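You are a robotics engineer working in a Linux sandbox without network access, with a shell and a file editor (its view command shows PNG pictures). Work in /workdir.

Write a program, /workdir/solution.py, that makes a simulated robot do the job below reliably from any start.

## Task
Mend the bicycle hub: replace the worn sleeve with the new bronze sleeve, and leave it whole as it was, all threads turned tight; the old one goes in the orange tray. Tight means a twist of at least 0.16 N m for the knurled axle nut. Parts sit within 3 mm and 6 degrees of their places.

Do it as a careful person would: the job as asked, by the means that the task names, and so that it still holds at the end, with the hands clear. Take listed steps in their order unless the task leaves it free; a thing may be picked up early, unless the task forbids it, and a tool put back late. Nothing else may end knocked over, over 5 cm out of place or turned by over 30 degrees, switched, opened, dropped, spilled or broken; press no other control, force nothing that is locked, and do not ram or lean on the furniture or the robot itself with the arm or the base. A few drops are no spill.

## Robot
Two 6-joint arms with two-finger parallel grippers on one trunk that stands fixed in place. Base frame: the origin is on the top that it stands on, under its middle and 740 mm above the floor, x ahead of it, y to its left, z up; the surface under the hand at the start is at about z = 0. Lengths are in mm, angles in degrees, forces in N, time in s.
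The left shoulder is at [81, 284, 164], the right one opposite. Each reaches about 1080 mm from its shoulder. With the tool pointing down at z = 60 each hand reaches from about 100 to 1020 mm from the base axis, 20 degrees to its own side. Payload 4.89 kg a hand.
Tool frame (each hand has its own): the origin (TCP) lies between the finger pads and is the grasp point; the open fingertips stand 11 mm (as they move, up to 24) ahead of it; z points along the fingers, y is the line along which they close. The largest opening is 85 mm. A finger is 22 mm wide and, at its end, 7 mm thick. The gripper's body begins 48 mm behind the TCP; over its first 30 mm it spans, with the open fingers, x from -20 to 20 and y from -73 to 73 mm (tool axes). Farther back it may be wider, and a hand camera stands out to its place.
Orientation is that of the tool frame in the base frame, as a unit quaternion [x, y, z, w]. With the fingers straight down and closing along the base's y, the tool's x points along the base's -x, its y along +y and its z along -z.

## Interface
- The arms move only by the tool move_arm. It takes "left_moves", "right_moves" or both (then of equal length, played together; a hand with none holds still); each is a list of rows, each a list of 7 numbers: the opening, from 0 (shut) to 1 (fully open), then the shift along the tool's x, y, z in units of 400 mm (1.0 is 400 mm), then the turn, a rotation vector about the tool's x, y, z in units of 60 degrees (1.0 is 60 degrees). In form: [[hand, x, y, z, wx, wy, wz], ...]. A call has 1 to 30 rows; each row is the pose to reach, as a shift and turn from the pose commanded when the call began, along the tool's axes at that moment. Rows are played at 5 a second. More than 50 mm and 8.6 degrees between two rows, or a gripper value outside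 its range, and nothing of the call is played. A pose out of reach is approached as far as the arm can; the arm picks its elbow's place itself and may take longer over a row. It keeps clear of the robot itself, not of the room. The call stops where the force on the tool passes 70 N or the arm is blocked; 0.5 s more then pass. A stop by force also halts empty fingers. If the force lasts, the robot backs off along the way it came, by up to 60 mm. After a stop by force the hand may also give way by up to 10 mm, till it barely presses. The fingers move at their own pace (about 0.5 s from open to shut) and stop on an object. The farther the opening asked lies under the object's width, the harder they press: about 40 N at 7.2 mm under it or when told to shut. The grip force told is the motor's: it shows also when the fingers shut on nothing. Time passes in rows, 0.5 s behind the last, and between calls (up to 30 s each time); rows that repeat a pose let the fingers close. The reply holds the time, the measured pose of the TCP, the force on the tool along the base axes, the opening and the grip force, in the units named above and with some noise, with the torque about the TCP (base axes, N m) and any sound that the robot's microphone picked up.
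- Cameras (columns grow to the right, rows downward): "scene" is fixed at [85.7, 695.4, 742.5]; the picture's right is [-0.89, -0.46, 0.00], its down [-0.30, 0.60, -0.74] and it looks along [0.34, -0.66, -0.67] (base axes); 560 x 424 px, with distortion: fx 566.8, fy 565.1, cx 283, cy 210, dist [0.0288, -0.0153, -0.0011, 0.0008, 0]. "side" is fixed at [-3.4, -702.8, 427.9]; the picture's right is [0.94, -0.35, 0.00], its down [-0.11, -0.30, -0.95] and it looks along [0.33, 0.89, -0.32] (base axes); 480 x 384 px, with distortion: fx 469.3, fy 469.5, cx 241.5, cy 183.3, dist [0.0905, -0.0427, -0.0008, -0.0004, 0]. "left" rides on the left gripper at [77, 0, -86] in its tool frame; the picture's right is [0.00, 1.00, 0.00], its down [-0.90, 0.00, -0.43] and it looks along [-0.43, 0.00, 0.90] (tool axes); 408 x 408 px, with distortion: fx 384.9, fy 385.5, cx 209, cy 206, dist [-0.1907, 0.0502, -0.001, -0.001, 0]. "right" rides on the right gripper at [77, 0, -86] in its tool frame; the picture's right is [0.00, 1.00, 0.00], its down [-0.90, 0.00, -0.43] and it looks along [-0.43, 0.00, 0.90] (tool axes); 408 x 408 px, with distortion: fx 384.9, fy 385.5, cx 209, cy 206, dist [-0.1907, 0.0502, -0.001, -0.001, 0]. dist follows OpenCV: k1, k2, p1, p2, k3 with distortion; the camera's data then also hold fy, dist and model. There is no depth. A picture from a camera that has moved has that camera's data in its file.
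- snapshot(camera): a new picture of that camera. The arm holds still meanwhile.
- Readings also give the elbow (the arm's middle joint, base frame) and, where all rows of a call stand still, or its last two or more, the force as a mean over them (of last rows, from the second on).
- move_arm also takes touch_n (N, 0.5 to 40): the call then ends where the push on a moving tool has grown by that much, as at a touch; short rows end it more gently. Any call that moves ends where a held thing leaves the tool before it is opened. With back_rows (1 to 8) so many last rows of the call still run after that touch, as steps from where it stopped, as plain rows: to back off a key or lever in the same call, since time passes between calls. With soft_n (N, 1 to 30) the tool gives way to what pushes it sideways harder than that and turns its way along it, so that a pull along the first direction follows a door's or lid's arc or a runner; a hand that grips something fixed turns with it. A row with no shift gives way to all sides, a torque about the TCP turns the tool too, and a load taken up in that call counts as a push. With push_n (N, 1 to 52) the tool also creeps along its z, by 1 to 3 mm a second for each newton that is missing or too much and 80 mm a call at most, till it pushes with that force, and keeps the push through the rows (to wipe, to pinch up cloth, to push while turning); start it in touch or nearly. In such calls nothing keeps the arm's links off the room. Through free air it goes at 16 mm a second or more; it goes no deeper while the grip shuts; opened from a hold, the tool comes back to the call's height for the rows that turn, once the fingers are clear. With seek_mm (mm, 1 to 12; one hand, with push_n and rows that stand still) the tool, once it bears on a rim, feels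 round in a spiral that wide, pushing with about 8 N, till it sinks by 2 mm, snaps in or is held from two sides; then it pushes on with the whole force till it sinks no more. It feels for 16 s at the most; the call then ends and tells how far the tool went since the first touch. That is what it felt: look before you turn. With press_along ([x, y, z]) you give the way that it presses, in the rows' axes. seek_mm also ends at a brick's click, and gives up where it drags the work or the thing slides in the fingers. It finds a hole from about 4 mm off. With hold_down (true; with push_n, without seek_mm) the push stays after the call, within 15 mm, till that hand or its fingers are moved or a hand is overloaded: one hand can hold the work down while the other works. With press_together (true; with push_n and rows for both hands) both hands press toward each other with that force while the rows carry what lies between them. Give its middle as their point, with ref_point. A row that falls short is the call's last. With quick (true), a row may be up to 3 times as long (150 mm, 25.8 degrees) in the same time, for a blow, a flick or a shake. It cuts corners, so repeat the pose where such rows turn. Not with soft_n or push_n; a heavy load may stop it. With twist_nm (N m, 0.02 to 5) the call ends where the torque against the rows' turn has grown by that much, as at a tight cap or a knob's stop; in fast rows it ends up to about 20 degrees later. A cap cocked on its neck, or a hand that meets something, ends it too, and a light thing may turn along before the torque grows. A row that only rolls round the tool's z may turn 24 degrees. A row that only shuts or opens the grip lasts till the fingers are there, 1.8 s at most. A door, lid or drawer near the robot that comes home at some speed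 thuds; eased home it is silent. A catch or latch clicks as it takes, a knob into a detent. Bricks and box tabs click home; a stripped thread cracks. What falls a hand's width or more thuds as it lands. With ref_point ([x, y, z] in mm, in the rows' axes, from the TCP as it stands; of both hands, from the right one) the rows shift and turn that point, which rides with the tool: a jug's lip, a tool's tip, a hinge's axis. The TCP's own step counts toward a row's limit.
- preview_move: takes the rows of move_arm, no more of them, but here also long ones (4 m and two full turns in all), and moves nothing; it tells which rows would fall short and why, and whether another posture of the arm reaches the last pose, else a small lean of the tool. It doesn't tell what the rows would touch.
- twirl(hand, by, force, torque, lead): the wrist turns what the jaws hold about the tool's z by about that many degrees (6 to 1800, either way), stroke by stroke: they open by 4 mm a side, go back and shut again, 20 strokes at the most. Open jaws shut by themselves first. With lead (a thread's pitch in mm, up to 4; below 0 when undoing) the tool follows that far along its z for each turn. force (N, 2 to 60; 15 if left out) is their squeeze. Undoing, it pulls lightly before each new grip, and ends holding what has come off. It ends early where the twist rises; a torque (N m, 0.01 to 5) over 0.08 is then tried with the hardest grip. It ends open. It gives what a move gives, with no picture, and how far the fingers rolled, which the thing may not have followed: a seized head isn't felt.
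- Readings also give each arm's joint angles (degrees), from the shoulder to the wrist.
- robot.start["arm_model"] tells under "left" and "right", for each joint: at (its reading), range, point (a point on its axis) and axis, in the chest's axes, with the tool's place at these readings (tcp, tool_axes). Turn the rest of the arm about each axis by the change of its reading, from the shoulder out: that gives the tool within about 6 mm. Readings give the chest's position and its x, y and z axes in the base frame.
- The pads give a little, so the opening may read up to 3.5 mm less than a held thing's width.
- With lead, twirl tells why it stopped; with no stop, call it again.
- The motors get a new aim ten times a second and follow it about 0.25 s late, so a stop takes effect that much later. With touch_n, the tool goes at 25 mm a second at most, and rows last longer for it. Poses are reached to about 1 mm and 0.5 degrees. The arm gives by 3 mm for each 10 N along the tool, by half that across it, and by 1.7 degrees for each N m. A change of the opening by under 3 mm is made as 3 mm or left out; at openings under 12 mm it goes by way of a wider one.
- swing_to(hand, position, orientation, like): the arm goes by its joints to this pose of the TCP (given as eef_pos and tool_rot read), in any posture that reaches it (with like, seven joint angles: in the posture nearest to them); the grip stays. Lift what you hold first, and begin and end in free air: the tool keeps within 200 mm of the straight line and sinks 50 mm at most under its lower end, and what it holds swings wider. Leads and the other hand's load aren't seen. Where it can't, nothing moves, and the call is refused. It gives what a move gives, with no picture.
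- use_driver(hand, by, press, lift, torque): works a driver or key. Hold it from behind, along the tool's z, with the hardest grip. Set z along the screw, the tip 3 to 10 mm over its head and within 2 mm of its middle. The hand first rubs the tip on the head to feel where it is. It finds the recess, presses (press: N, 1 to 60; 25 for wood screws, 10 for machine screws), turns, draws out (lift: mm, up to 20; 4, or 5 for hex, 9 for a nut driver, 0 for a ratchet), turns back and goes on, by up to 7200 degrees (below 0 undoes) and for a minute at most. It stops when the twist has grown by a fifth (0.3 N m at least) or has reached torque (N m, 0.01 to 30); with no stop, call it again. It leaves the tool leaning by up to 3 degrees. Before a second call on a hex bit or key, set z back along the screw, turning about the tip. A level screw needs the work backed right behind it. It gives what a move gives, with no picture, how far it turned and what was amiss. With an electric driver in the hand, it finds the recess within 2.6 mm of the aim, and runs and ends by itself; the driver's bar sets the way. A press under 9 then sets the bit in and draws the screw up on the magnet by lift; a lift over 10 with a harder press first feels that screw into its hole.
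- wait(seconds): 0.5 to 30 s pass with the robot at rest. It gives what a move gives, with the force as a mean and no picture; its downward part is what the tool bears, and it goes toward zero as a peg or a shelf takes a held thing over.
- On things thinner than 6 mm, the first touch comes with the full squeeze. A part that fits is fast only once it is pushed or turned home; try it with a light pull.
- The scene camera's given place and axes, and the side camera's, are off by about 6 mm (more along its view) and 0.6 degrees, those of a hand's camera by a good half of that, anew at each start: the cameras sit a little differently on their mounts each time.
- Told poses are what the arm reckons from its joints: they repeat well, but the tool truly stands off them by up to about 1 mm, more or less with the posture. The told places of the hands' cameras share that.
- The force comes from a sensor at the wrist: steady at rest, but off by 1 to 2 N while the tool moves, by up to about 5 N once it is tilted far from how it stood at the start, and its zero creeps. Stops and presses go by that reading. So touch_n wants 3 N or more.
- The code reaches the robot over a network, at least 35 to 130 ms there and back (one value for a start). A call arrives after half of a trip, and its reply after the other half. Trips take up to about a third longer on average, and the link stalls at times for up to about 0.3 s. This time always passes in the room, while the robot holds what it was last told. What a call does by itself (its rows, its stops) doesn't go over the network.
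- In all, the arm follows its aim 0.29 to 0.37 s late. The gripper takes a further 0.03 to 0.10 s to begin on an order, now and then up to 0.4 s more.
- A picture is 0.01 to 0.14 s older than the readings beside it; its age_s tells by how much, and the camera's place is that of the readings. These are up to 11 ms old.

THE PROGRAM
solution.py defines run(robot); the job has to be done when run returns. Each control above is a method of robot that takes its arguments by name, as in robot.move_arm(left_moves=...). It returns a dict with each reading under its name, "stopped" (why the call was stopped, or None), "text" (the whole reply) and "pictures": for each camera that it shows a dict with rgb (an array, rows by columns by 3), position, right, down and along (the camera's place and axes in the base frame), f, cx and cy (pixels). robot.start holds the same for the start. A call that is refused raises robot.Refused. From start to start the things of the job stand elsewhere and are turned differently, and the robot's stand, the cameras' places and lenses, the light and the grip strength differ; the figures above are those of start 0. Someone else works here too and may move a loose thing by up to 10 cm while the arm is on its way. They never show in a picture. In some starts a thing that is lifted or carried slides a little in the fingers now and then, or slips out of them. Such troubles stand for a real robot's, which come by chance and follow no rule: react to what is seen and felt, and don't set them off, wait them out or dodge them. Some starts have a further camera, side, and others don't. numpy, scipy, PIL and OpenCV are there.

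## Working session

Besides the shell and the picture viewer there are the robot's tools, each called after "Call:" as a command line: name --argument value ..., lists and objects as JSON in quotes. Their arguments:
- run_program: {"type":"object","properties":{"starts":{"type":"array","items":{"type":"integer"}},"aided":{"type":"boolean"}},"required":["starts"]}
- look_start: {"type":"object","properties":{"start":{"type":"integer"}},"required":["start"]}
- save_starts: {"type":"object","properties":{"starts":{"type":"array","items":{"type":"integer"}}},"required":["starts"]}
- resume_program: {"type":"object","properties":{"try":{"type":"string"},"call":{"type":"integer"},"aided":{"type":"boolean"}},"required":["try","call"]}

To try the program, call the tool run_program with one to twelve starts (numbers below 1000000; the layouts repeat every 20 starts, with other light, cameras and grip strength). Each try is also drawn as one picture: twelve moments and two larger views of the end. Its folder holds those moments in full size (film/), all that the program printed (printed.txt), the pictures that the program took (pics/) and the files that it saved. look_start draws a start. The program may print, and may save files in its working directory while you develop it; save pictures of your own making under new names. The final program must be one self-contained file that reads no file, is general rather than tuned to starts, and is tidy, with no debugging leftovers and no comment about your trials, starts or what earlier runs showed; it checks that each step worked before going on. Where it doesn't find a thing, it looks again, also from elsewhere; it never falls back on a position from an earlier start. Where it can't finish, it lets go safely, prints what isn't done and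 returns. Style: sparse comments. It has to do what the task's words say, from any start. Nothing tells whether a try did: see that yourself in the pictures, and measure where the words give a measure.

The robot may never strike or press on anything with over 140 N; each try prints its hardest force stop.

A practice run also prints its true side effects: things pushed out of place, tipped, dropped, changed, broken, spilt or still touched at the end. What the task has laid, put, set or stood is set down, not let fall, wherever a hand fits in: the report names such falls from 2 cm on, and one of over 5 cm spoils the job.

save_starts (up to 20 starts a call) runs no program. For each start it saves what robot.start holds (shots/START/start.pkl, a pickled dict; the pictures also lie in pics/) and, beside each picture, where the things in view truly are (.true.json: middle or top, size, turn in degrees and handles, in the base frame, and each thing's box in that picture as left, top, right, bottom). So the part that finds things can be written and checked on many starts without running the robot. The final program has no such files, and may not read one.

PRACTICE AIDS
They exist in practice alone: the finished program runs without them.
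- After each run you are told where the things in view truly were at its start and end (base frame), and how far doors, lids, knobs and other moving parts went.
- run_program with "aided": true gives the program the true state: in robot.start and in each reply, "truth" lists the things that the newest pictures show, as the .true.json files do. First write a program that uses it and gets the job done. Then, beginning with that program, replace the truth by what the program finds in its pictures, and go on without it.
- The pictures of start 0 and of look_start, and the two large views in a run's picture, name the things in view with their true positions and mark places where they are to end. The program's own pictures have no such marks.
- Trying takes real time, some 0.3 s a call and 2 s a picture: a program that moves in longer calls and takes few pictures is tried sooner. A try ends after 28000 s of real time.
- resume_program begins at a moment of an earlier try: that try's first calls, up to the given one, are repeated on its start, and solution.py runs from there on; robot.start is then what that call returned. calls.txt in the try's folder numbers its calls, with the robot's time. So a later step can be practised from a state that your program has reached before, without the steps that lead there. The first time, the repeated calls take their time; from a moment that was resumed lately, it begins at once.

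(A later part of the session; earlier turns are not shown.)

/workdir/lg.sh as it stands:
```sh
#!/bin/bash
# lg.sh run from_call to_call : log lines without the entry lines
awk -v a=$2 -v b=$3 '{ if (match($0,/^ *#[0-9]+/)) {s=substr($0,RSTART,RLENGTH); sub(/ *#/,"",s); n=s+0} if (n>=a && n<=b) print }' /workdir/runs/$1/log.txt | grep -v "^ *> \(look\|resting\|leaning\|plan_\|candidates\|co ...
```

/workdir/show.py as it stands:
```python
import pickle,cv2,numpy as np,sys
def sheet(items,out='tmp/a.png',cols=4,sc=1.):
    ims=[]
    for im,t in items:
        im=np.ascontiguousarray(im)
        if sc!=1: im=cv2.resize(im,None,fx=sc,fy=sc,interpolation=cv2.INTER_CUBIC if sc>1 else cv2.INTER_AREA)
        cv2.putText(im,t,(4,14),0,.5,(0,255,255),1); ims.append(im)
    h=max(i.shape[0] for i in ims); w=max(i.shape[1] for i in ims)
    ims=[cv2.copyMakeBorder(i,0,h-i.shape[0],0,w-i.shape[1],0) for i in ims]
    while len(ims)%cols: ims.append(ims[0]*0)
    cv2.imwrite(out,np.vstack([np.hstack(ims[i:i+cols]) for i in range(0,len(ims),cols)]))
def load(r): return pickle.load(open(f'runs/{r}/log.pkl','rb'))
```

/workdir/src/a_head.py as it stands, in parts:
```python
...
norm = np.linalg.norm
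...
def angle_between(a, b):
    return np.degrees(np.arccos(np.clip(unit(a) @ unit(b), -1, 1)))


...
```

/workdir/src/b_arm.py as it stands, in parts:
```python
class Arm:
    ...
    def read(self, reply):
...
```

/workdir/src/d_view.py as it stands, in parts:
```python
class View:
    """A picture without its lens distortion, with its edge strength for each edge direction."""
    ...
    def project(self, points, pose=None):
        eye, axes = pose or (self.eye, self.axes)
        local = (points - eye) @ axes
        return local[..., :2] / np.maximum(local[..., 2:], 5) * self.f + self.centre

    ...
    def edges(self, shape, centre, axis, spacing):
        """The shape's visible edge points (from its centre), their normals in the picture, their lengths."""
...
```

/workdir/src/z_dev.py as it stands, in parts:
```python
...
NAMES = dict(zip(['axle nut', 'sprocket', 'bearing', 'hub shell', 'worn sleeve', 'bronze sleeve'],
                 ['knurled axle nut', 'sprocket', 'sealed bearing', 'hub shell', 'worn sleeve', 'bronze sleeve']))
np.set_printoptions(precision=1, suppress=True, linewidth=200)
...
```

```bash
cd /workdir && for s in 0 4 5 6 7 8 9 10; do echo "-- $s"; grep -B3 "< is_seated" runs/013_start$s/log.txt | grep "S(\|truth" | sed 's/\[0.0, 0.0, 1.0\]//; s/  */ /g' | paste - - | cut -c1-150; done
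```

```text
-- 0
 truth bronze sleeve [251.0, 147.0, 72.0] tilt 2 [53.0, 91.0]	 S(277 q0.68 [249.6 146.5 75. ] )
 truth hub shell [250.0, 146.0, 76.0] tilt 0 [42.0, 110.0]	 S(548 q0.75 [249.8 145.7 75.7] )
 truth bearing [251.0, 146.0, 113.0] tilt 0 [107.0, 119.0]	 S(234 q0.69 [250. 145.7 114.8] )
 truth sprocket [250.0, 147.0, 129.0] tilt 0 [119.0, 139.0]	 S(196 q0.52 [249.8 146.4 130. ] )
 truth axle nut [250.0, 147.0, 147.0] tilt 0 [140.0, 155.0]	 S(162 q0.92 [249.9 146.6 147.8] )
-- 4
 truth bronze sleeve [251.0, 147.0, 72.0] tilt 179 [53.0, 90.0]	 S(297 q0.72 [251.5 146.7 73. ] )
 truth hub shell [250.0, 147.0, 76.0] tilt 0 [42.0, 110.0]	 S(585 q0.80 [250.5 146.9 75.9] )
 truth bearing [250.0, 148.0, 113.0] tilt 0 [107.0, 119.0]	 S(280 q0.82 [251.1 147.5 112.8] )
 truth sprocket [250.0, 146.0, 129.0] tilt 0 [119.0, 139.0]	 S(209 q0.56 [250.6 145.8 129.8] )
 truth axle nut [250.0, 147.0, 147.0] tilt 0 [140.0, 155.0]	 S(157 q0.89 [250.9 146.7 147.8] )
-- 5
 truth bronze sleeve [201.0, 97.0, 72.0] tilt 2 [53.0, 90.0]	 S(282 q0.69 [200.4 96.3 74.5] )
 truth hub shell [201.0, 97.0, 76.0] tilt 0 [42.0, 110.0]	 S(558 q0.76 [200.3 96.6 78.2] )
 truth bearing [201.0, 96.0, 113.0] tilt 0 [107.0, 119.0]	 S(255 q0.75 [200.5 96.1 115.2] )
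 truth sprocket [201.0, 97.0, 129.0] tilt 0 [119.0, 139.0]	 S(200 q0.53 [200.6 96.9 130.2] )
 truth axle nut [200.0, 97.0, 147.0] tilt 0 [140.0, 155.0]	 S(164 q0.93 [200.3 96.7 147.8] )
-- 6
 truth bronze sleeve [249.0, 148.0, 72.0] tilt 2 [53.0, 91.0]	 S(294 q0.73 [249.4 147.6 70. ] )
 truth hub shell [250.0, 147.0, 76.0] tilt 0 [42.0, 110.0]	 S(596 q0.81 [249.2 146.4 75.7] )
 truth bearing [250.0, 147.0, 113.0] tilt 0 [107.0, 119.0]	 S(266 q0.78 [249.5 147.1 112.8] )
 truth sprocket [250.0, 147.0, 129.0] tilt 0 [119.0, 139.0]	 S(197 q0.53 [249.4 147. 128.8] )
 truth axle nut [250.0, 147.0, 147.0] tilt 0 [140.0, 155.0]	 S(166 q0.93 [249.5 147.1 147.5] )
-- 7
 truth bronze sleeve [201.0, 147.0, 72.0] tilt 3 [53.0, 91.0]	 S(293 q0.72 [200.4 146.8 74.5] )
 truth hub shell [201.0, 147.0, 76.0] tilt 0 [42.0, 110.0]	 S(573 q0.78 [200.4 146.8 77.2] )
 truth bearing [200.0, 147.0, 113.0] tilt 0 [107.0, 119.0]	 S(251 q0.73 [200.5 146.8 113.8] )
 truth sprocket [200.0, 146.0, 129.0] tilt 0 [119.0, 139.0]	 S(197 q0.53 [200.1 146.1 127.8] )
-- 8
 truth bronze sleeve [252.0, 97.0, 72.0] tilt 3 [52.0, 91.0]	 S(298 q0.73 [250.2 97.5 75.5] )
 truth hub shell [251.0, 97.0, 76.0] tilt 0 [42.0, 110.0]	 S(551 q0.75 [250.2 97.3 78.2] )
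 truth bearing [250.0, 97.0, 113.0] tilt 0 [107.0, 119.0]	 S(255 q0.75 [250.1 97.2 114.8] )
 truth sprocket [249.0, 97.0, 129.0] tilt 0 [119.0, 139.0]	 S(211 q0.56 [249.8 97.3 127.5] )
-- 9
 truth bronze sleeve [201.0, 97.0, 72.0] tilt 2 [53.0, 91.0]	 S(271 q0.67 [201. 97.1 75.2] )
 truth hub shell [200.0, 97.0, 76.0] tilt 0 [42.0, 110.0]	 S(571 q0.78 [200.9 96.8 76.4] )
 truth bearing [201.0, 96.0, 113.0] tilt 0 [107.0, 119.0]	 S(257 q0.76 [201.2 96.3 114.2] )
 truth sprocket [201.0, 97.0, 129.0] tilt 0 [119.0, 139.0]	 S(203 q0.54 [201.2 97.2 130.2] )
-- 10
 truth bronze sleeve [301.0, 47.0, 72.0] tilt 2 [53.0, 90.0]	 S(304 q0.74 [300.4 47.1 74. ] )
 truth hub shell [301.0, 47.0, 76.0] tilt 0 [42.0, 110.0]	 S(603 q0.83 [300.5 46.8 76.4] )
 truth bearing [300.0, 47.0, 113.0] tilt 0 [107.0, 119.0]	 S(255 q0.75 [300.5 47. 112.8] )
 truth sprocket [300.0, 47.0, 129.0] tilt 0 [119.0, 139.0]	 S(201 q0.53 [300.3 46.7 130. ] )
 truth axle nut [300.0, 47.0, 147.0] tilt 0 [140.0, 155.0]	 S(167 q0.94 [300.4 47.1 147.2] )
```

```bash
cd /workdir && ./lg.sh 013_start9 0 999 | sed -n '220,282p;385,425p' | cut -c1-200
```

```text
> slide_on [<bronze sleeve [219. -24.1 18. ] Z>]
 > bring_over_axle [<bronze sleeve [219. -24.1 18. ] Z>]
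 > pick [<bronze sleeve [219. -24.1 18. ] Z>]
 < plan_grip = [H(bronze sleeve w33.0 off[ 0. 0. 31.5] ax[-0.0, -0.0, -1.0] a0), [219. -24.1 49.5], R0] cpu 1.0
 #158 t301 l n7 p[219.1 -23.8 309.2] R0 q6 54 w48.8 F[-0.2 0.1 0. ] T0.02
 #159 t303 l n5 p[219.2 -24.2 209.7] R0 q6 54 w48.8 F[-0.6 0.5 0.1] T0.01
 #160 t308 l n12 {'touch_n': 10} p[219.2 -23.3 94.2] R0 q6 54 w48.8 F[-0.3 0.3 -0.1] T0.03
 #161 PIC 18
 truth bronze sleeve [215.0, -25.0, 18.0] tilt 0 [0.0, 36.0]
 S(322 q0.80 [215.8 -24.8 18. ] Z)
 < confirm = [215.8 -24.8 18. ] cpu 0.4
 #162 t310 l n1 p[215.6 -24.9 94.1] R0 q6 54 w48.8 F[0.1 0.5 0. ] T0.01
 #163 t312 l n9 {'touch_n': 8} p[215.8 -24.2 49.1] R0 q6 54 w48.8 F[0. 0.5 0. ] T0.01
 #164 t313 l n1 p[215.7 -24.7 49.3] R0 q6 54 w34.0 F[0. 0.7 0. ] T0.02
 #165 t316 l n9 p[215.8 -24.2 215.4] R0 q6 54 w34.0 F[-0.2 0.5 -2.6] T-0.01
 #166 t317 l n5 p[201.2 97.4 215.4] R0 q6 44 w34.0 F[-0.5 0.3 -2.3] T-0.01
 #167 PIC 19
 truth bronze sleeve [201.0, 97.0, 184.0] tilt 0 [166.0, 202.0]
 S(318 q0.78 [200.4 97. 184.3] Z)
 < gauge = None cpu 0.3 H(bronze sleeve w34.0 off[ 0.7 -0.4 31.1] ax[-0.0, 0.0, -1.0] a0)
 #168 t319 l n2 p[201.2 97.4 206.3] R0 q6 44 w34.0 F[-0.1 0.7 -1.7] T0.03
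 < bring_over_axle = None cpu 1.8
 #169 t323 l n20 {'touch_n': 6} p[201.5 97.7 146. ] R0 q6 44 w34.0 F[ 0.1 0.6 -1.7] T0.02
 #170 t327 l n16 {'touch_n': 6} p[201.5 97.6 103.4] R0 q6 44 w34.0 F[ 0. 0.6 -1.8] T0.0 stopped in row 16 (left hand): the force on the tool changed
 #171 t328 l n1 p[201.5 97.5 103.5] R0 q6 44 w50.4 F[-0.2 0.8 0.4] T0.01
 #172 t330 l n5 p[201.8 97.7 148.2] R0 q6 44 w50.4 F[-0.2 0.7 -0.7] T-0.03
 #173 PIC 20
 truth bronze sleeve [201.0, 97.0, 72.0] tilt 2 [53.0, 91.0]
 S(271 q0.67 [201. 97.1 75.2] Z)
 < is_seated = False cpu 0.5 ['<bronze sleeve [201. 97.1 75.2] Z>']
! slide_on Slipped('the bronze sleeve does not sit in its place')
the bronze sleeve does not sit in its place; trying again
> back_off []
 #174 t332 l n1 p[201.9 97.6 148. ] R0 q6 44 w60.5 F[-0.5 0.6 -0.8] T-0.03
 #175 t334 l n6 p[201.1 97.9 218.5] R0 q6 44 w60.5 F[-0.1 0.4 -0.7] T-0.01
< back_off = None cpu 0.0
> slide_on [<bronze sleeve None Z>]
 > locate [<bronze sleeve None Z>]
 #177 t335 l n3 p[201.6 97.5 266.6] R0 q6 44 w60.5 F[ 0.1 0.3 -0.4] T-0.01
 #178 t338 l n12 p[178.7 -28.3 266.1] R(80 [18. -3. 0.]) q6 146 w85.1 F[ 0.4 -0.6 -0.2] T0.03
 #179 PIC 21
 truth bronze sleeve [201.0, 97.0, 72.0] tilt 2 [53.0, 91.0]
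 #181 t342 l n14 p[ 75.3 119.4 265.9] R(-10 [ -3. -18. 0.]) q6 63 w85.1 F[-1. 0.5 0.9] T-0.04
 #182 PIC 22
 truth bronze sleeve [201.0, 97.0, 72.0] tilt 2 [53.0, 91.0]
 #184 t347 l n20 p[288.2 126.8 265.8] R(-140 [-6. 12. 0.]) q6 -118 w85.1 F[-0.5 1. -0.2] T0.05
 #185 t348 l n3 p[321.3 140.7 265.5] R(-160 [-6. 17. 0.]) q6 -143 w85.1 F[-0.5 1.1 -0.3] T0.07
 #186 PIC 23
 truth bronze sleeve [201.0, 97.0, 72.0] tilt 2 [53.0, 91.0]
 < leaning_poses = [S(177 q0.44 [202.6 97.7 71.1] [-0.03, -0.01, 1.0])] cpu 21.8
 > inspect [<bronze sleeve None Z>, S(177 q0.44 [202.6 97.7 71.1] [-0.03, -0.01, 1.0])]
 #188 t373 l n11 p[206.8 141.5 265.2] R(-95 [-18. 2. 0.]) q6 -73 w85.1 F[-0.6 1.7 0.7] T-0.01
 #189 t374 l n3 p[206.2 141.4 209.5] R(-95 [-18. 2. 0.]) q6 -73 w85.1 F[-1.2 1.9 1.1] T0.04
 #190 t377 l n5 {'touch_n': 10} p[206.3 141.4 164.1] R(-95 [-18. 2. 0.]) q6 -73 w85.1 F[-0.6 1.9 1. ] T0.02
 #191 PIC 24
 truth bronze sleeve [201.0, 97.0, 72.0] tilt 2 [53.0, 91.0]
 #193 t381 l n17 p[160.6 86.2 163.5] R(15 [ 5. -18. 0.]) q6 78 w85.1 F[-0.4 0.5 0.3] T-0.04
 #194 PIC 25
 truth bronze sleeve [201.0, 97.0, 72.0] tilt 2 [53.0, 91.0]
 < resting_poses = [S(291 q0.73 [201.4 97.2 72.5] Z)] cpu 0.9
 < inspect = True cpu 1.0 ['<bronze sleeve [201.4 97.2 72.5] Z>']
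 < locate = None cpu 23.2 ['<bronze sleeve [201.4 97.2 72.5] Z>']
< slide_on = None cpu 23.2
 #249 t490 l n13 {'touch_n': 10} p[347.3 329.3 71.6] R-45 q6 -54 w42.8 F[-0.3 0.7 0.4] T0.02
 #250 PIC 35
 truth axle nut [349.0, 328.0, 8.0] tilt 0 [0.0, 15.0]
 S(148 q0.83 [349.6 328. 7.5] Z)
 S(92 q0.33 [351.2 326.8 7.5] [0.0, 0.0, -1.0])
 < confirm = [349.6 328. 7.5] cpu 0.5
 #251 t492 l n1 p[348.9 327.8 70.5] R-45 q6 -54 w42.8 F[-0.3 0.9 -0.1] T-0.01
 #252 t494 l n9 {'touch_n': 8} p[349. 327.8 26.1] R-45 q6 -54 w42.8 F[0.1 0.7 0.5] T0.04
 #253 t496 l n1 p[348.9 327.7 26.1] R-45 q6 -54 w27.1 F[0.1 0.3 0.6] T0.03
 #254 t498 l n9 p[349.5 328. 192.3] R-45 q6 -54 w27.1 F[ 0.4 0.4 -1.3] T0.01
 #255 t501 l n11 p[200.5 96.7 192.4] R0 q6 44 w27.1 F[ 0.8 0.9 -1. ] T0.03
 #256 PIC 36
 truth axle nut [199.0, 97.0, 173.0] tilt 0 [166.0, 181.0]
 S(156 q0.82 [198.8 96.8 174.8] [0.07, -0.0, 1.0])
 < gauge = None cpu 0.3 H(axle nut w27.1 off[ 1.7 0. 17.6] ax[-0.07, -0.0, -0.998] a0)
 #257 t502 l n2 p[201.2 97.3 182.6] R(0 [-0. -4. 0.]) q6 46 w27.1 F[-0.3 0.3 -0.3] T0.02
 < bring_over_axle = None cpu 1.2
 #258 t503 l n1 p[201.1 97.4 179. ] R(0 [-0. -4. 0.]) q6 46 w27.1 F[-0.4 0.6 -0.1] T0.01
 #259 t505 l n6 p[201.4 97.4 179.1] R(122 [-0. -4. 0.]) q6 168 w27.1 F[-0.2 0.5 -0.3] T0.0
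 #260 PIC 37
 truth axle nut [203.0, 96.0, 160.0] tilt 4 [152.0, 169.0]
 S(158 q0.83 [204. 95.8 162.1] [-0.1, 0.06, 0.99])
 < gauge = None cpu 0.3 H(axle nut w27.1 off[ 2.1 -0.4 17.2] ax[-0.07, 0.0, -0.998] a0)
 #261 t506 l n1 p[198.6 98.9 178.8] R(122 [-0. -4. 0.]) q6 168 w27.1 F[-0.1 0.6 -0.4] T-0.01
 #262 t508 l n9 {'touch_n': 4} p[198.6 98.4 175.1] R(122 [-0. -4. 0.]) q6 168 w27.6 F[1.5 2. 2.2] T0.05 stopped in row 5 (left hand): the force on the tool changed
 #263 t509 l n1 p[198.6 98.4 175. ] R(122 [-0. -4. 0.]) q6 168 w27.6 F[0.7 1.6 3. ] T-0.01
 ! start_thread Refused('row 1 steps farther than a row can; nothing moved')
! screw_on Refused('row 1 steps farther than a row can; nothing moved')
Stopped: row 1 steps farther than a row can; nothing moved. Not done: screw the axle nut on tight.
> let_go []
 > set_down []
 < plan_place = [[208. -54.5 25.4], R0, 0] cpu 0.2
 #265 t510 l n1 p[198.5 98.2 192.6] R(122 [-0. -4. 0.]) q6 168 w27.1 F[ 0. 0.6 -0.8] T-0.01
 #266 t514 l n16 p[207.4 -54.3 191.5] R-0 q6 57 w27.1 F[ 0.1 0.9 -1.2] T0.02
 #267 t520 l n14 {'touch_n': 10} p[208.1 -54.9 54.9] R0 q6 57 w27.1 F[-0.3 0.6 -0.4] T0.03
 #268 t523 l n13 {'touch_n': 4} p[208.2 -54.8 32.5] R0 q6 57 w27.1 F[0.4 0.4 0.6] T0.03 stopped in row 10 (left hand): the force on the tool changed
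 #269 t524 l n1 p[208.1 -54.8 32.4] R0 q6 57 w43.7 F[-0.1 0.5 0.3] T0.02
 #270 t526 l n5 p[208. -54.6 77.4] R0 q6 57 w43.7 F[ 0.1 0.4 -0.8] T0.01
 < set_down = None cpu 0.4
 #271 t530 l n17 p[207.8 -54.2 329.5] R0 q6 57 w43.7 F[ 0.1 0.7 -0.7] T0.0
< let_go = None cpu 0.4
```

```bash
cd /workdir && ./lg.sh 013_start6 0 999 | awk '/> screw_on/{p=1} p' | cut -c1-200
```

```text
> screw_on [<axle nut [128.2 138.7 7.5] Z>]
 > start_thread [<axle nut [128.2 138.7 7.5] Z>]
 > bring_over_axle [<axle nut [128.2 138.7 7.5] Z>]
 > pick [<axle nut [128.2 138.7 7.5] Z>]
 < plan_grip = [H(axle nut w27.0 off[ 0. 0. 18.5] ax[-0.0, -0.0, -1.0] a0), [128.2 138.7 26. ], R0] cpu 0.2
 #222 t416 l n5 p[127.1 139.9 196.6] R-0 q6 49 w42.8 F[0.3 0. 0.2] T-0.03
 #223 t421 l n13 {'touch_n': 10} p[127.7 139.2 71.6] R-0 q6 49 w42.8 F[0.2 0.1 0.5] T0.03
 #224 PIC 30
 truth axle nut [128.0, 139.0, 8.0] tilt 0 [0.0, 15.0]
 S(155 q0.88 [128. 139.6 7.5] Z)
 S(89 q0.32 [129.9 139.5 7.5] [0.0, 0.0, -1.0])
 < confirm = [128. 139.6 7.5] cpu 0.5
 #225 t423 l n1 p[127.5 140.3 71.5] R-0 q6 49 w42.8 F[0.3 0. 0.6] T0.0
 #226 t425 l n9 {'touch_n': 8} p[127.4 140.2 26.3] R-0 q6 49 w42.8 F[ 0.2 -0.3 0.5] T0.03
 #227 t426 l n1 p[127.3 140.3 26.2] R-0 q6 49 w28.0 F[-0.2 0.5 0.1] T0.0
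 #228 t429 l n9 p[127.4 140.1 192.1] R-0 q6 49 w28.0 F[-0.1 0.1 -0.2] T-0.01
 #229 t431 l n5 p[249.5 147.1 192.1] R-0 q6 31 w28.0 F[-0.2 0. -0.5] T0.0
 #230 PIC 31
 truth axle nut [250.0, 147.0, 174.0] tilt 0 [166.0, 181.0]
 S(152 q0.83 [249.9 147.3 173.6] [-0.0, -0.0, 1.0])
 < gauge = None cpu 0.3 H(axle nut w28.0 off[-0.4 0.2 18.5] ax[0.0, 0.0, -1.0] a0)
 #231 t432 l n2 p[249.1 147.2 183.3] R-0 q6 32 w28.0 F[ 0.1 0. -0.1] T0.02
 < bring_over_axle = None cpu 1.0
 #232 t433 l n1 p[248.9 147.2 179.9] R-0 q6 32 w28.0 F[0.1 0.1 0.2] T0.02
 #233 t435 l n6 p[249.2 147.2 180. ] R136 q6 168 w28.0 F[ 0.2 -0.4 -0.4] T0.0
 #234 PIC 32
 truth axle nut [249.0, 147.0, 162.0] tilt 0 [154.0, 169.0]
 S(147 q0.77 [248.7 147.7 161.8] [0.0, -0.0, 1.0])
 < gauge = None cpu 0.3 H(axle nut w28.0 off[-0.6 0. 18.2] ax[0.0, 0.0, -1.0] a0)
 #235 t436 l n1 p[249.5 146.2 179.8] R136 q6 168 w28.0 F[ 0.2 0.2 -0.3] T0.01
 #236 t438 l n9 {'touch_n': 4} p[249.8 146.6 174.6] R136 q6 168 w28.0 F[0.1 0.3 0.5] T0.01 stopped in row 6 (left hand): the force on the tool changed
 #237 t439 l n1 p[249.8 146.6 174.6] R136 q6 168 w28.0 F[-0.6 0.7 3. ] T0.01
 #238 t444 l n15 {'twist_nm': 0.12, 'ref_point': [-0.6324272478797541, 0.005551754415410213, 0.0]} p[249.5 146.7 173.3] R160 q6 -168 w28.0 F[0.2 0.1 3.3] T0.04
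 #239 t445 l n2 p[249.5 146.7 173.3] R160 q6 -168 w28.0 F[0. 0. 3.5] T0.04
 #240 t446 l n4 p[249.5 146.8 173.3] R160 q6 -168 w28.0 F[ 0.7 -0.2 -5.8] T-0.01
 #241 t447 l n1 p[249.6 146.7 173.3] R160 q6 -168 w28.0 F[-1. 0.8 3. ] T0.0
 < pulls_free = False cpu 0.0
 < start_thread = 154.88 cpu 1.3
 #242 t448 l n1 p[249.4 146.8 172. ] R160 q6 -168 w41.2 F[ 0. -0.2 0.2] T0.02
 #243 t452 l n15 p[249.6 147. 171.7] R134 q6 165 w41.2 F[-0.1 -0.3 0.2] T0.01
 #244 t453 l n1 p[249.5 147.7 173.7] R134 q6 165 w41.2 F[ 0. -0.4 0.2] T-0.01
 #245 t454 l n1 p[249.1 147.3 173.8] R134 q6 165 w28.0 F[ 0.2 -0.3 0.4] T0.0
 #246 t460 l n15 {'twist_nm': 0.09} p[249. 146.9 172.6] R164 q6 -165 w28.0 F[0. 0.6 3.4] T0.04
 #247 t461 l n1 p[249. 146.9 172.5] R164 q6 -165 w41.2 F[ 0.2 -0.2 0.2] T0.01
 #248 t464 l n15 p[249.2 147. 172.3] R134 q6 166 w41.2 F[ 0.1 -0.3 0.1] T0.02
 #249 t466 l n1 p[249.2 147.1 172.4] R134 q6 165 w28.0 F[0.4 0. 0.2] T0.05
 #250 t470 l n15 {'twist_nm': 0.09} p[249.1 147. 170.9] R164 q6 -165 w28.0 F[0. 0.6 0.9] T0.01
 #251 t471 l n1 p[249.1 147. 170.9] R164 q6 -165 w41.2 F[0.1 0. 0.4] T-0.01
 #252 t474 l n15 p[249.3 147.2 170.6] R134 q6 165 w41.2 F[0.2 0.1 0.3] T0.01
 #253 t476 l n1 p[249.2 147.2 170.8] R134 q6 165 w28.0 F[0.2 0.1 0.9] T0.01
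 #254 t481 l n15 {'twist_nm': 0.09} p[249.1 146.9 169.5] R164 q6 -165 w28.0 F[0.4 0.1 0.2] T0.03
 #255 t482 l n1 p[249.1 146.9 169.5] R164 q6 -165 w41.2 F[0.3 0. 0.4] T0.01
 #256 t485 l n15 p[249.3 147.1 169.2] R134 q6 166 w41.2 F[ 0.1 -0.2 0.4] T-0.01
 #257 t486 l n1 p[249.3 147. 169.3] R134 q6 165 w28.0 F[-0.1 -0.4 1. ] T0.0
 #258 t492 l n15 {'twist_nm': 0.09} p[249.1 146.8 168. ] R164 q6 -165 w28.0 F[0.6 0.1 0.3] T0.03
 #259 t493 l n1 p[249.1 146.8 168. ] R164 q6 -165 w41.2 F[ 0.1 -0.2 0.6] T0.01
 #260 t497 l n15 p[249.1 147. 167.7] R134 q6 165 w41.2 F[0.3 0.1 0. ] T0.01
 #261 t498 l n1 p[249.1 147. 167.8] R134 q6 165 w28.0 F[ 0.1 -0.2 0.5] T0.0
 #262 t508 l n30 {'twist_nm': 0.09} p[249.1 146.8 166.5] R-166 q6 -135 w28.0 F[0.4 0. 0.4] T0.04
 #263 t509 l n1 p[249.1 146.8 166.4] R-166 q6 -135 w41.2 F[ 0.2 -0.1 0.1] T0.02
 #264 t513 l n13 p[249.4 147. 166. ] R134 q6 166 w41.2 F[0.1 0.1 0.2] T0.01
 #265 t514 l n1 p[249.4 146.9 166.1] R134 q6 165 w28.0 F[ 0. -0.1 0.7] T0.01
 #266 t518 l n30 {'twist_nm': 0.09} p[249.5 146.9 165.3] R-53 q6 -21 w27.5 F[0.4 0.1 0.6] T-0.17 stopped in row 21 (left hand): the torque grew by the amount
 > tighten [166.00]
 #267 t520 l n1 p[249.5 146.9 165.2] R-53 q6 -21 w41.5 F[ 0.3 -0.1 0.5] T0.02
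 #268 t521 l n4 p[249.5 146.8 165.1] R29 q6 60 w41.5 F[ 0.3 -0.2 0.4] T0.02
 #269 t522 l n1 p[249.5 146.9 165.2] R29 q6 60 w28.0 F[0. 0.1 0.7] T0.04
 #270 t523 l n3 p[249.5 146.9 165.2] R29 q6 60 w28.0 F[0. 0.3 0.8] T0.05
 #271 t524 l n1 p[249.5 146.9 165.2] R26 q6 58 w28.0 F[ 0.1 -0.1 0.3] T0.32
 < tighten = True cpu 0.0
 #272 t525 l n1 p[249.5 146.9 165.2] R26 q6 57 w44.0 F[ 0.4 -0.2 0.1] T0.01
 #273 t527 l n5 p[249.2 147. 210.3] R26 q6 57 w44.0 F[0.1 0.1 0. ] T-0.01
 #274 PIC 33
 truth axle nut [250.0, 147.0, 147.0] tilt 0 [140.0, 155.0]
 S(166 q0.93 [249.5 147.1 147.5] Z)
 < is_seated = True cpu 0.5 ['<axle nut [249.5 147.1 147.5] Z>']
< screw_on = None cpu 1.9
The hub is mended and the worn sleeve is in the tray.
> let_go []
 #275 t530 l n8 p[249.4 147.4 330. ] R26 q6 57 w44.0 F[ 0.3 -0.2 -0.4] T-0.01
< let_go = None cpu 0.0
```

```bash
cd /workdir && cat > dv.py <<'EOF'
import sys,pickle,cv2,numpy as np,glob,time
for f in ('a_head','b_arm','c_shape','d_view','e_find','f_bench','g_job','k_const'): exec(open(f'/workdir/src/{f}.py').read())
from show import sheet,load
np.set_printoptions(precision=1,suppress=True,linewidth=200)
NAMES = dict(zip(['axle nut', 'sprocket', 'bearing', 'hub shell', 'worn sleeve', 'bronze sleeve'],
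                 ['knurled axle nut', 'sprocket', 'sealed bearing', 'hub shell', 'worn sleeve', 'bronze sleeve']))
def mk(e,holding=None,err=None):
    return View(e['pic'],e.get('err',np.zeros(6)) if err is None else err,Rot.from_quat(e['quat']),np.array(e['p']),e['w'],e.get('holding',False) if holding is None else holding)
def tr(e,n):
    for t in e['truth'] or []:
        if t['name']==NAMES.get(n,n): return t
def draw(v,fits,crop=None,z=3,mask=False):
    im=v.rgb[:,:,::-1].copy()
    if mask: im[v.valid==0]=im[v.valid==0]//2+np.uint8([90,0,90])
    im=cv2.resize(im,None,fx=z,fy=z,interpolation=cv2.INTER_CUBIC)
    for k,(sh,c,a) in enumerate(fits):
        if sh is None: continue
        p,n,l=v.edges(sh,c,a,2.)
        for u in v.project(c+p): cv2.circle(im,tuple(np.int32(((u+.5)*z-.5)*16)),16 if z>1 else 4,[(0,0,255),(255,255,0),(0,255,0)][k%3],-1,cv2.LINE_AA,4)
    if crop:
        u=(v.project(fits[0][1])*z).astype(int); r=crop
        im=cv2.copyMakeBorder(im,r,r,r,r,0); u=np.clip(u,0,np.array(v.size)*z); im=im[u[1]:u[1]+2*r,u[0]:u[0]+2*r]
    return im
def runs(*pre): return sorted(r.split('/')[-2] for r in glob.glob('/workdir/runs/0*/log.pkl') if r.split('/')[-2][:3] in pre)
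def part(n): return PARTS[NAMES.get(n,n)]
EOF
cat > tmp/g1.py <<'EOF'
exec(open('dv.py').read())
for r in runs('009','010','013'):
    out=[]
    for e in load(r):
        if 'held' in e and e['held']: n=e['held'][0]; a=e['held'][-1]
        elif e['tag'].startswith(('held ','above ')): n=e['tag'].split(' ',1)[1]; a=0
        else: continue
        t=tr(e,n)
        if not t or e['w']<15 or a: continue
        R=Rot.from_quat(e['quat']); o=R.inv().apply(np.array(t['centre'])-e['p'])-Z*part(n).above
        tl=min(t['tilt'],180-t['tilt']); tool=angle_between(R.apply(Z),-Z)
        if norm(o)>1.8 or abs(tl-tool)>1.5: out.append(f"{n.split()[-1]} {o} tilt {tl} tool {tool:.0f}")
    print(r,'; '.join(out))
EOF
OMP_NUM_THREADS=1 python tmp/g1.py; grep -h "< gauge" runs/013_*/log.txt | grep -v "ax\[-\?0.0, -\?0.0," | sed 's/.*H(//' 
```

```text
009_start0 bearing [0.2 0.5 4. ] tilt 0 tool 0; sleeve [-0.2 -0.   1.9] tilt 1 tool 0; shell [-0.6  0.2  4.1] tilt 0 tool 0; sprocket [0.9 0.2 2.7] tilt 0 tool 1
009_start13 
010_start1 sprocket [-0.1 -0.2 -2.3] tilt 0 tool 0; sprocket [ 0.5  0.4 -2.2] tilt 0 tool 0; sprocket [ 0.7  0.2 -2. ] tilt 0 tool 0
010_start10 sprocket [ 0.  -0.1 -2.1] tilt 0 tool 0
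010_start11 sprocket [-0.  -0.3 -2.2] tilt 0 tool 0
010_start12 
010_start2 sprocket [-0.3 -0.2 -2. ] tilt 0 tool 0; sprocket [-0.1  0.3 -1.9] tilt 0 tool 0
010_start3 sprocket [-0.2  0.  -2.4] tilt 0 tool 0; sleeve [-1.4 -0.5  1.5] tilt 2 tool 0
010_start4 nut [ 1.3 -0.4  1.3] tilt 0 tool 0; shell [-0.4 -0.2  4.8] tilt 0 tool 0
010_start5 sprocket [ 0.3 -0.1 -1.8] tilt 0 tool 0; sprocket [ 0.3 -0.5 -1.9] tilt 0 tool 0
010_start6 sprocket [-0.7 -0.4 -2. ] tilt 1 tool 0
010_start7 sprocket [ 0.3  0.5 -2.2] tilt 0 tool 0; sprocket [ 1.   0.5 -2.3] tilt 0 tool 0; sprocket [ 0.1  0.1 -2.1] tilt 0 tool 0
010_start8 sprocket [ 0.1  0.1 -2.2] tilt 0 tool 0; sleeve [ 0.4 -0.3  4.3] tilt 0 tool 0; sleeve [ 1.9 -0.3  0.3] tilt 0 tool 0; sprocket [ 1.  -0.1 -2. ] tilt 0 tool 0; sprocket [ 0.9  0.1 -1.8] tilt 0 tool 0
010_start9 sprocket [ 0.1 -0.7 -2.8] tilt 0 tool 0; sprocket [ 0.8  0.1 -2.2] tilt 0 tool 0; sprocket [ 0.7  0.2 -2.3] tilt 0 tool 0
013_start0 shell [ 0.2 -0.3  3.3] tilt 1 tool 0; bearing [ 1.9  0.6 -0.5] tilt 0 tool 0
013_start10 sprocket [1.2 0.1 3.7] tilt 1 tool 0
013_start4 shell [-0.3  0.6  2.9] tilt 0 tool 0; sprocket [-0.5 -0.  -0.4] tilt 2 tool 0
013_start5 
013_start6 
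013_start7 sprocket [ 0.5 -0.3 -0.3] tilt 2 tool 0
013_start8 nut [ 2.7  0.3 -0.7] tilt 0 tool 0; nut [ 2.4  0.  -0. ] tilt 5 tool 4
013_start9 
axle nut w28.0 off[ 2.5  0.1 16.7] ax[-0.07, -0.0, -0.998] a0)
sprocket w29.3 off[ 1.1  0.2 26.4] ax[-0.003, 0.0, -1.0] a0)
axle nut w27.1 off[ 2.9 -0.1 17.2] ax[-0.07, 0.0, -0.998] a0)
sprocket w29.2 off[ 1.8  0.1 17.9] ax[-0.07, -0.0, -0.998] a0)
axle nut w28.0 off[ 2.3 -0.2 17. ] ax[-0.07, -0.0, -0.998] a0)
sprocket w29.2 off[-0.5  0.  23.5] ax[0.07, -0.0, -0.998] a0)
bronze sleeve w34.5 off[-0.7  0.  31.9] ax[0.044, -0.0, -0.999] a0)
bearing w31.2 off[-0.6 -0.1 23.3] ax[0.07, -0.0, -0.998] a0)
axle nut w27.2 off[ 2.2 -0.2 17.7] ax[-0.07, -0.0, -0.998] a0)
axle nut w27.2 off[ 3.   0.2 17.7] ax[-0.07, 0.0, -0.998] a0)
axle nut w27.2 off[ 2.5  0.2 17.3] ax[-0.07, 0.0, -0.998] a0)
axle nut w27.1 off[ 1.7  0.  17.6] ax[-0.07, -0.0, -0.998] a0)
axle nut w27.1 off[ 2.1 -0.4 17.2] ax[-0.07, 0.0, -0.998] a0)
```

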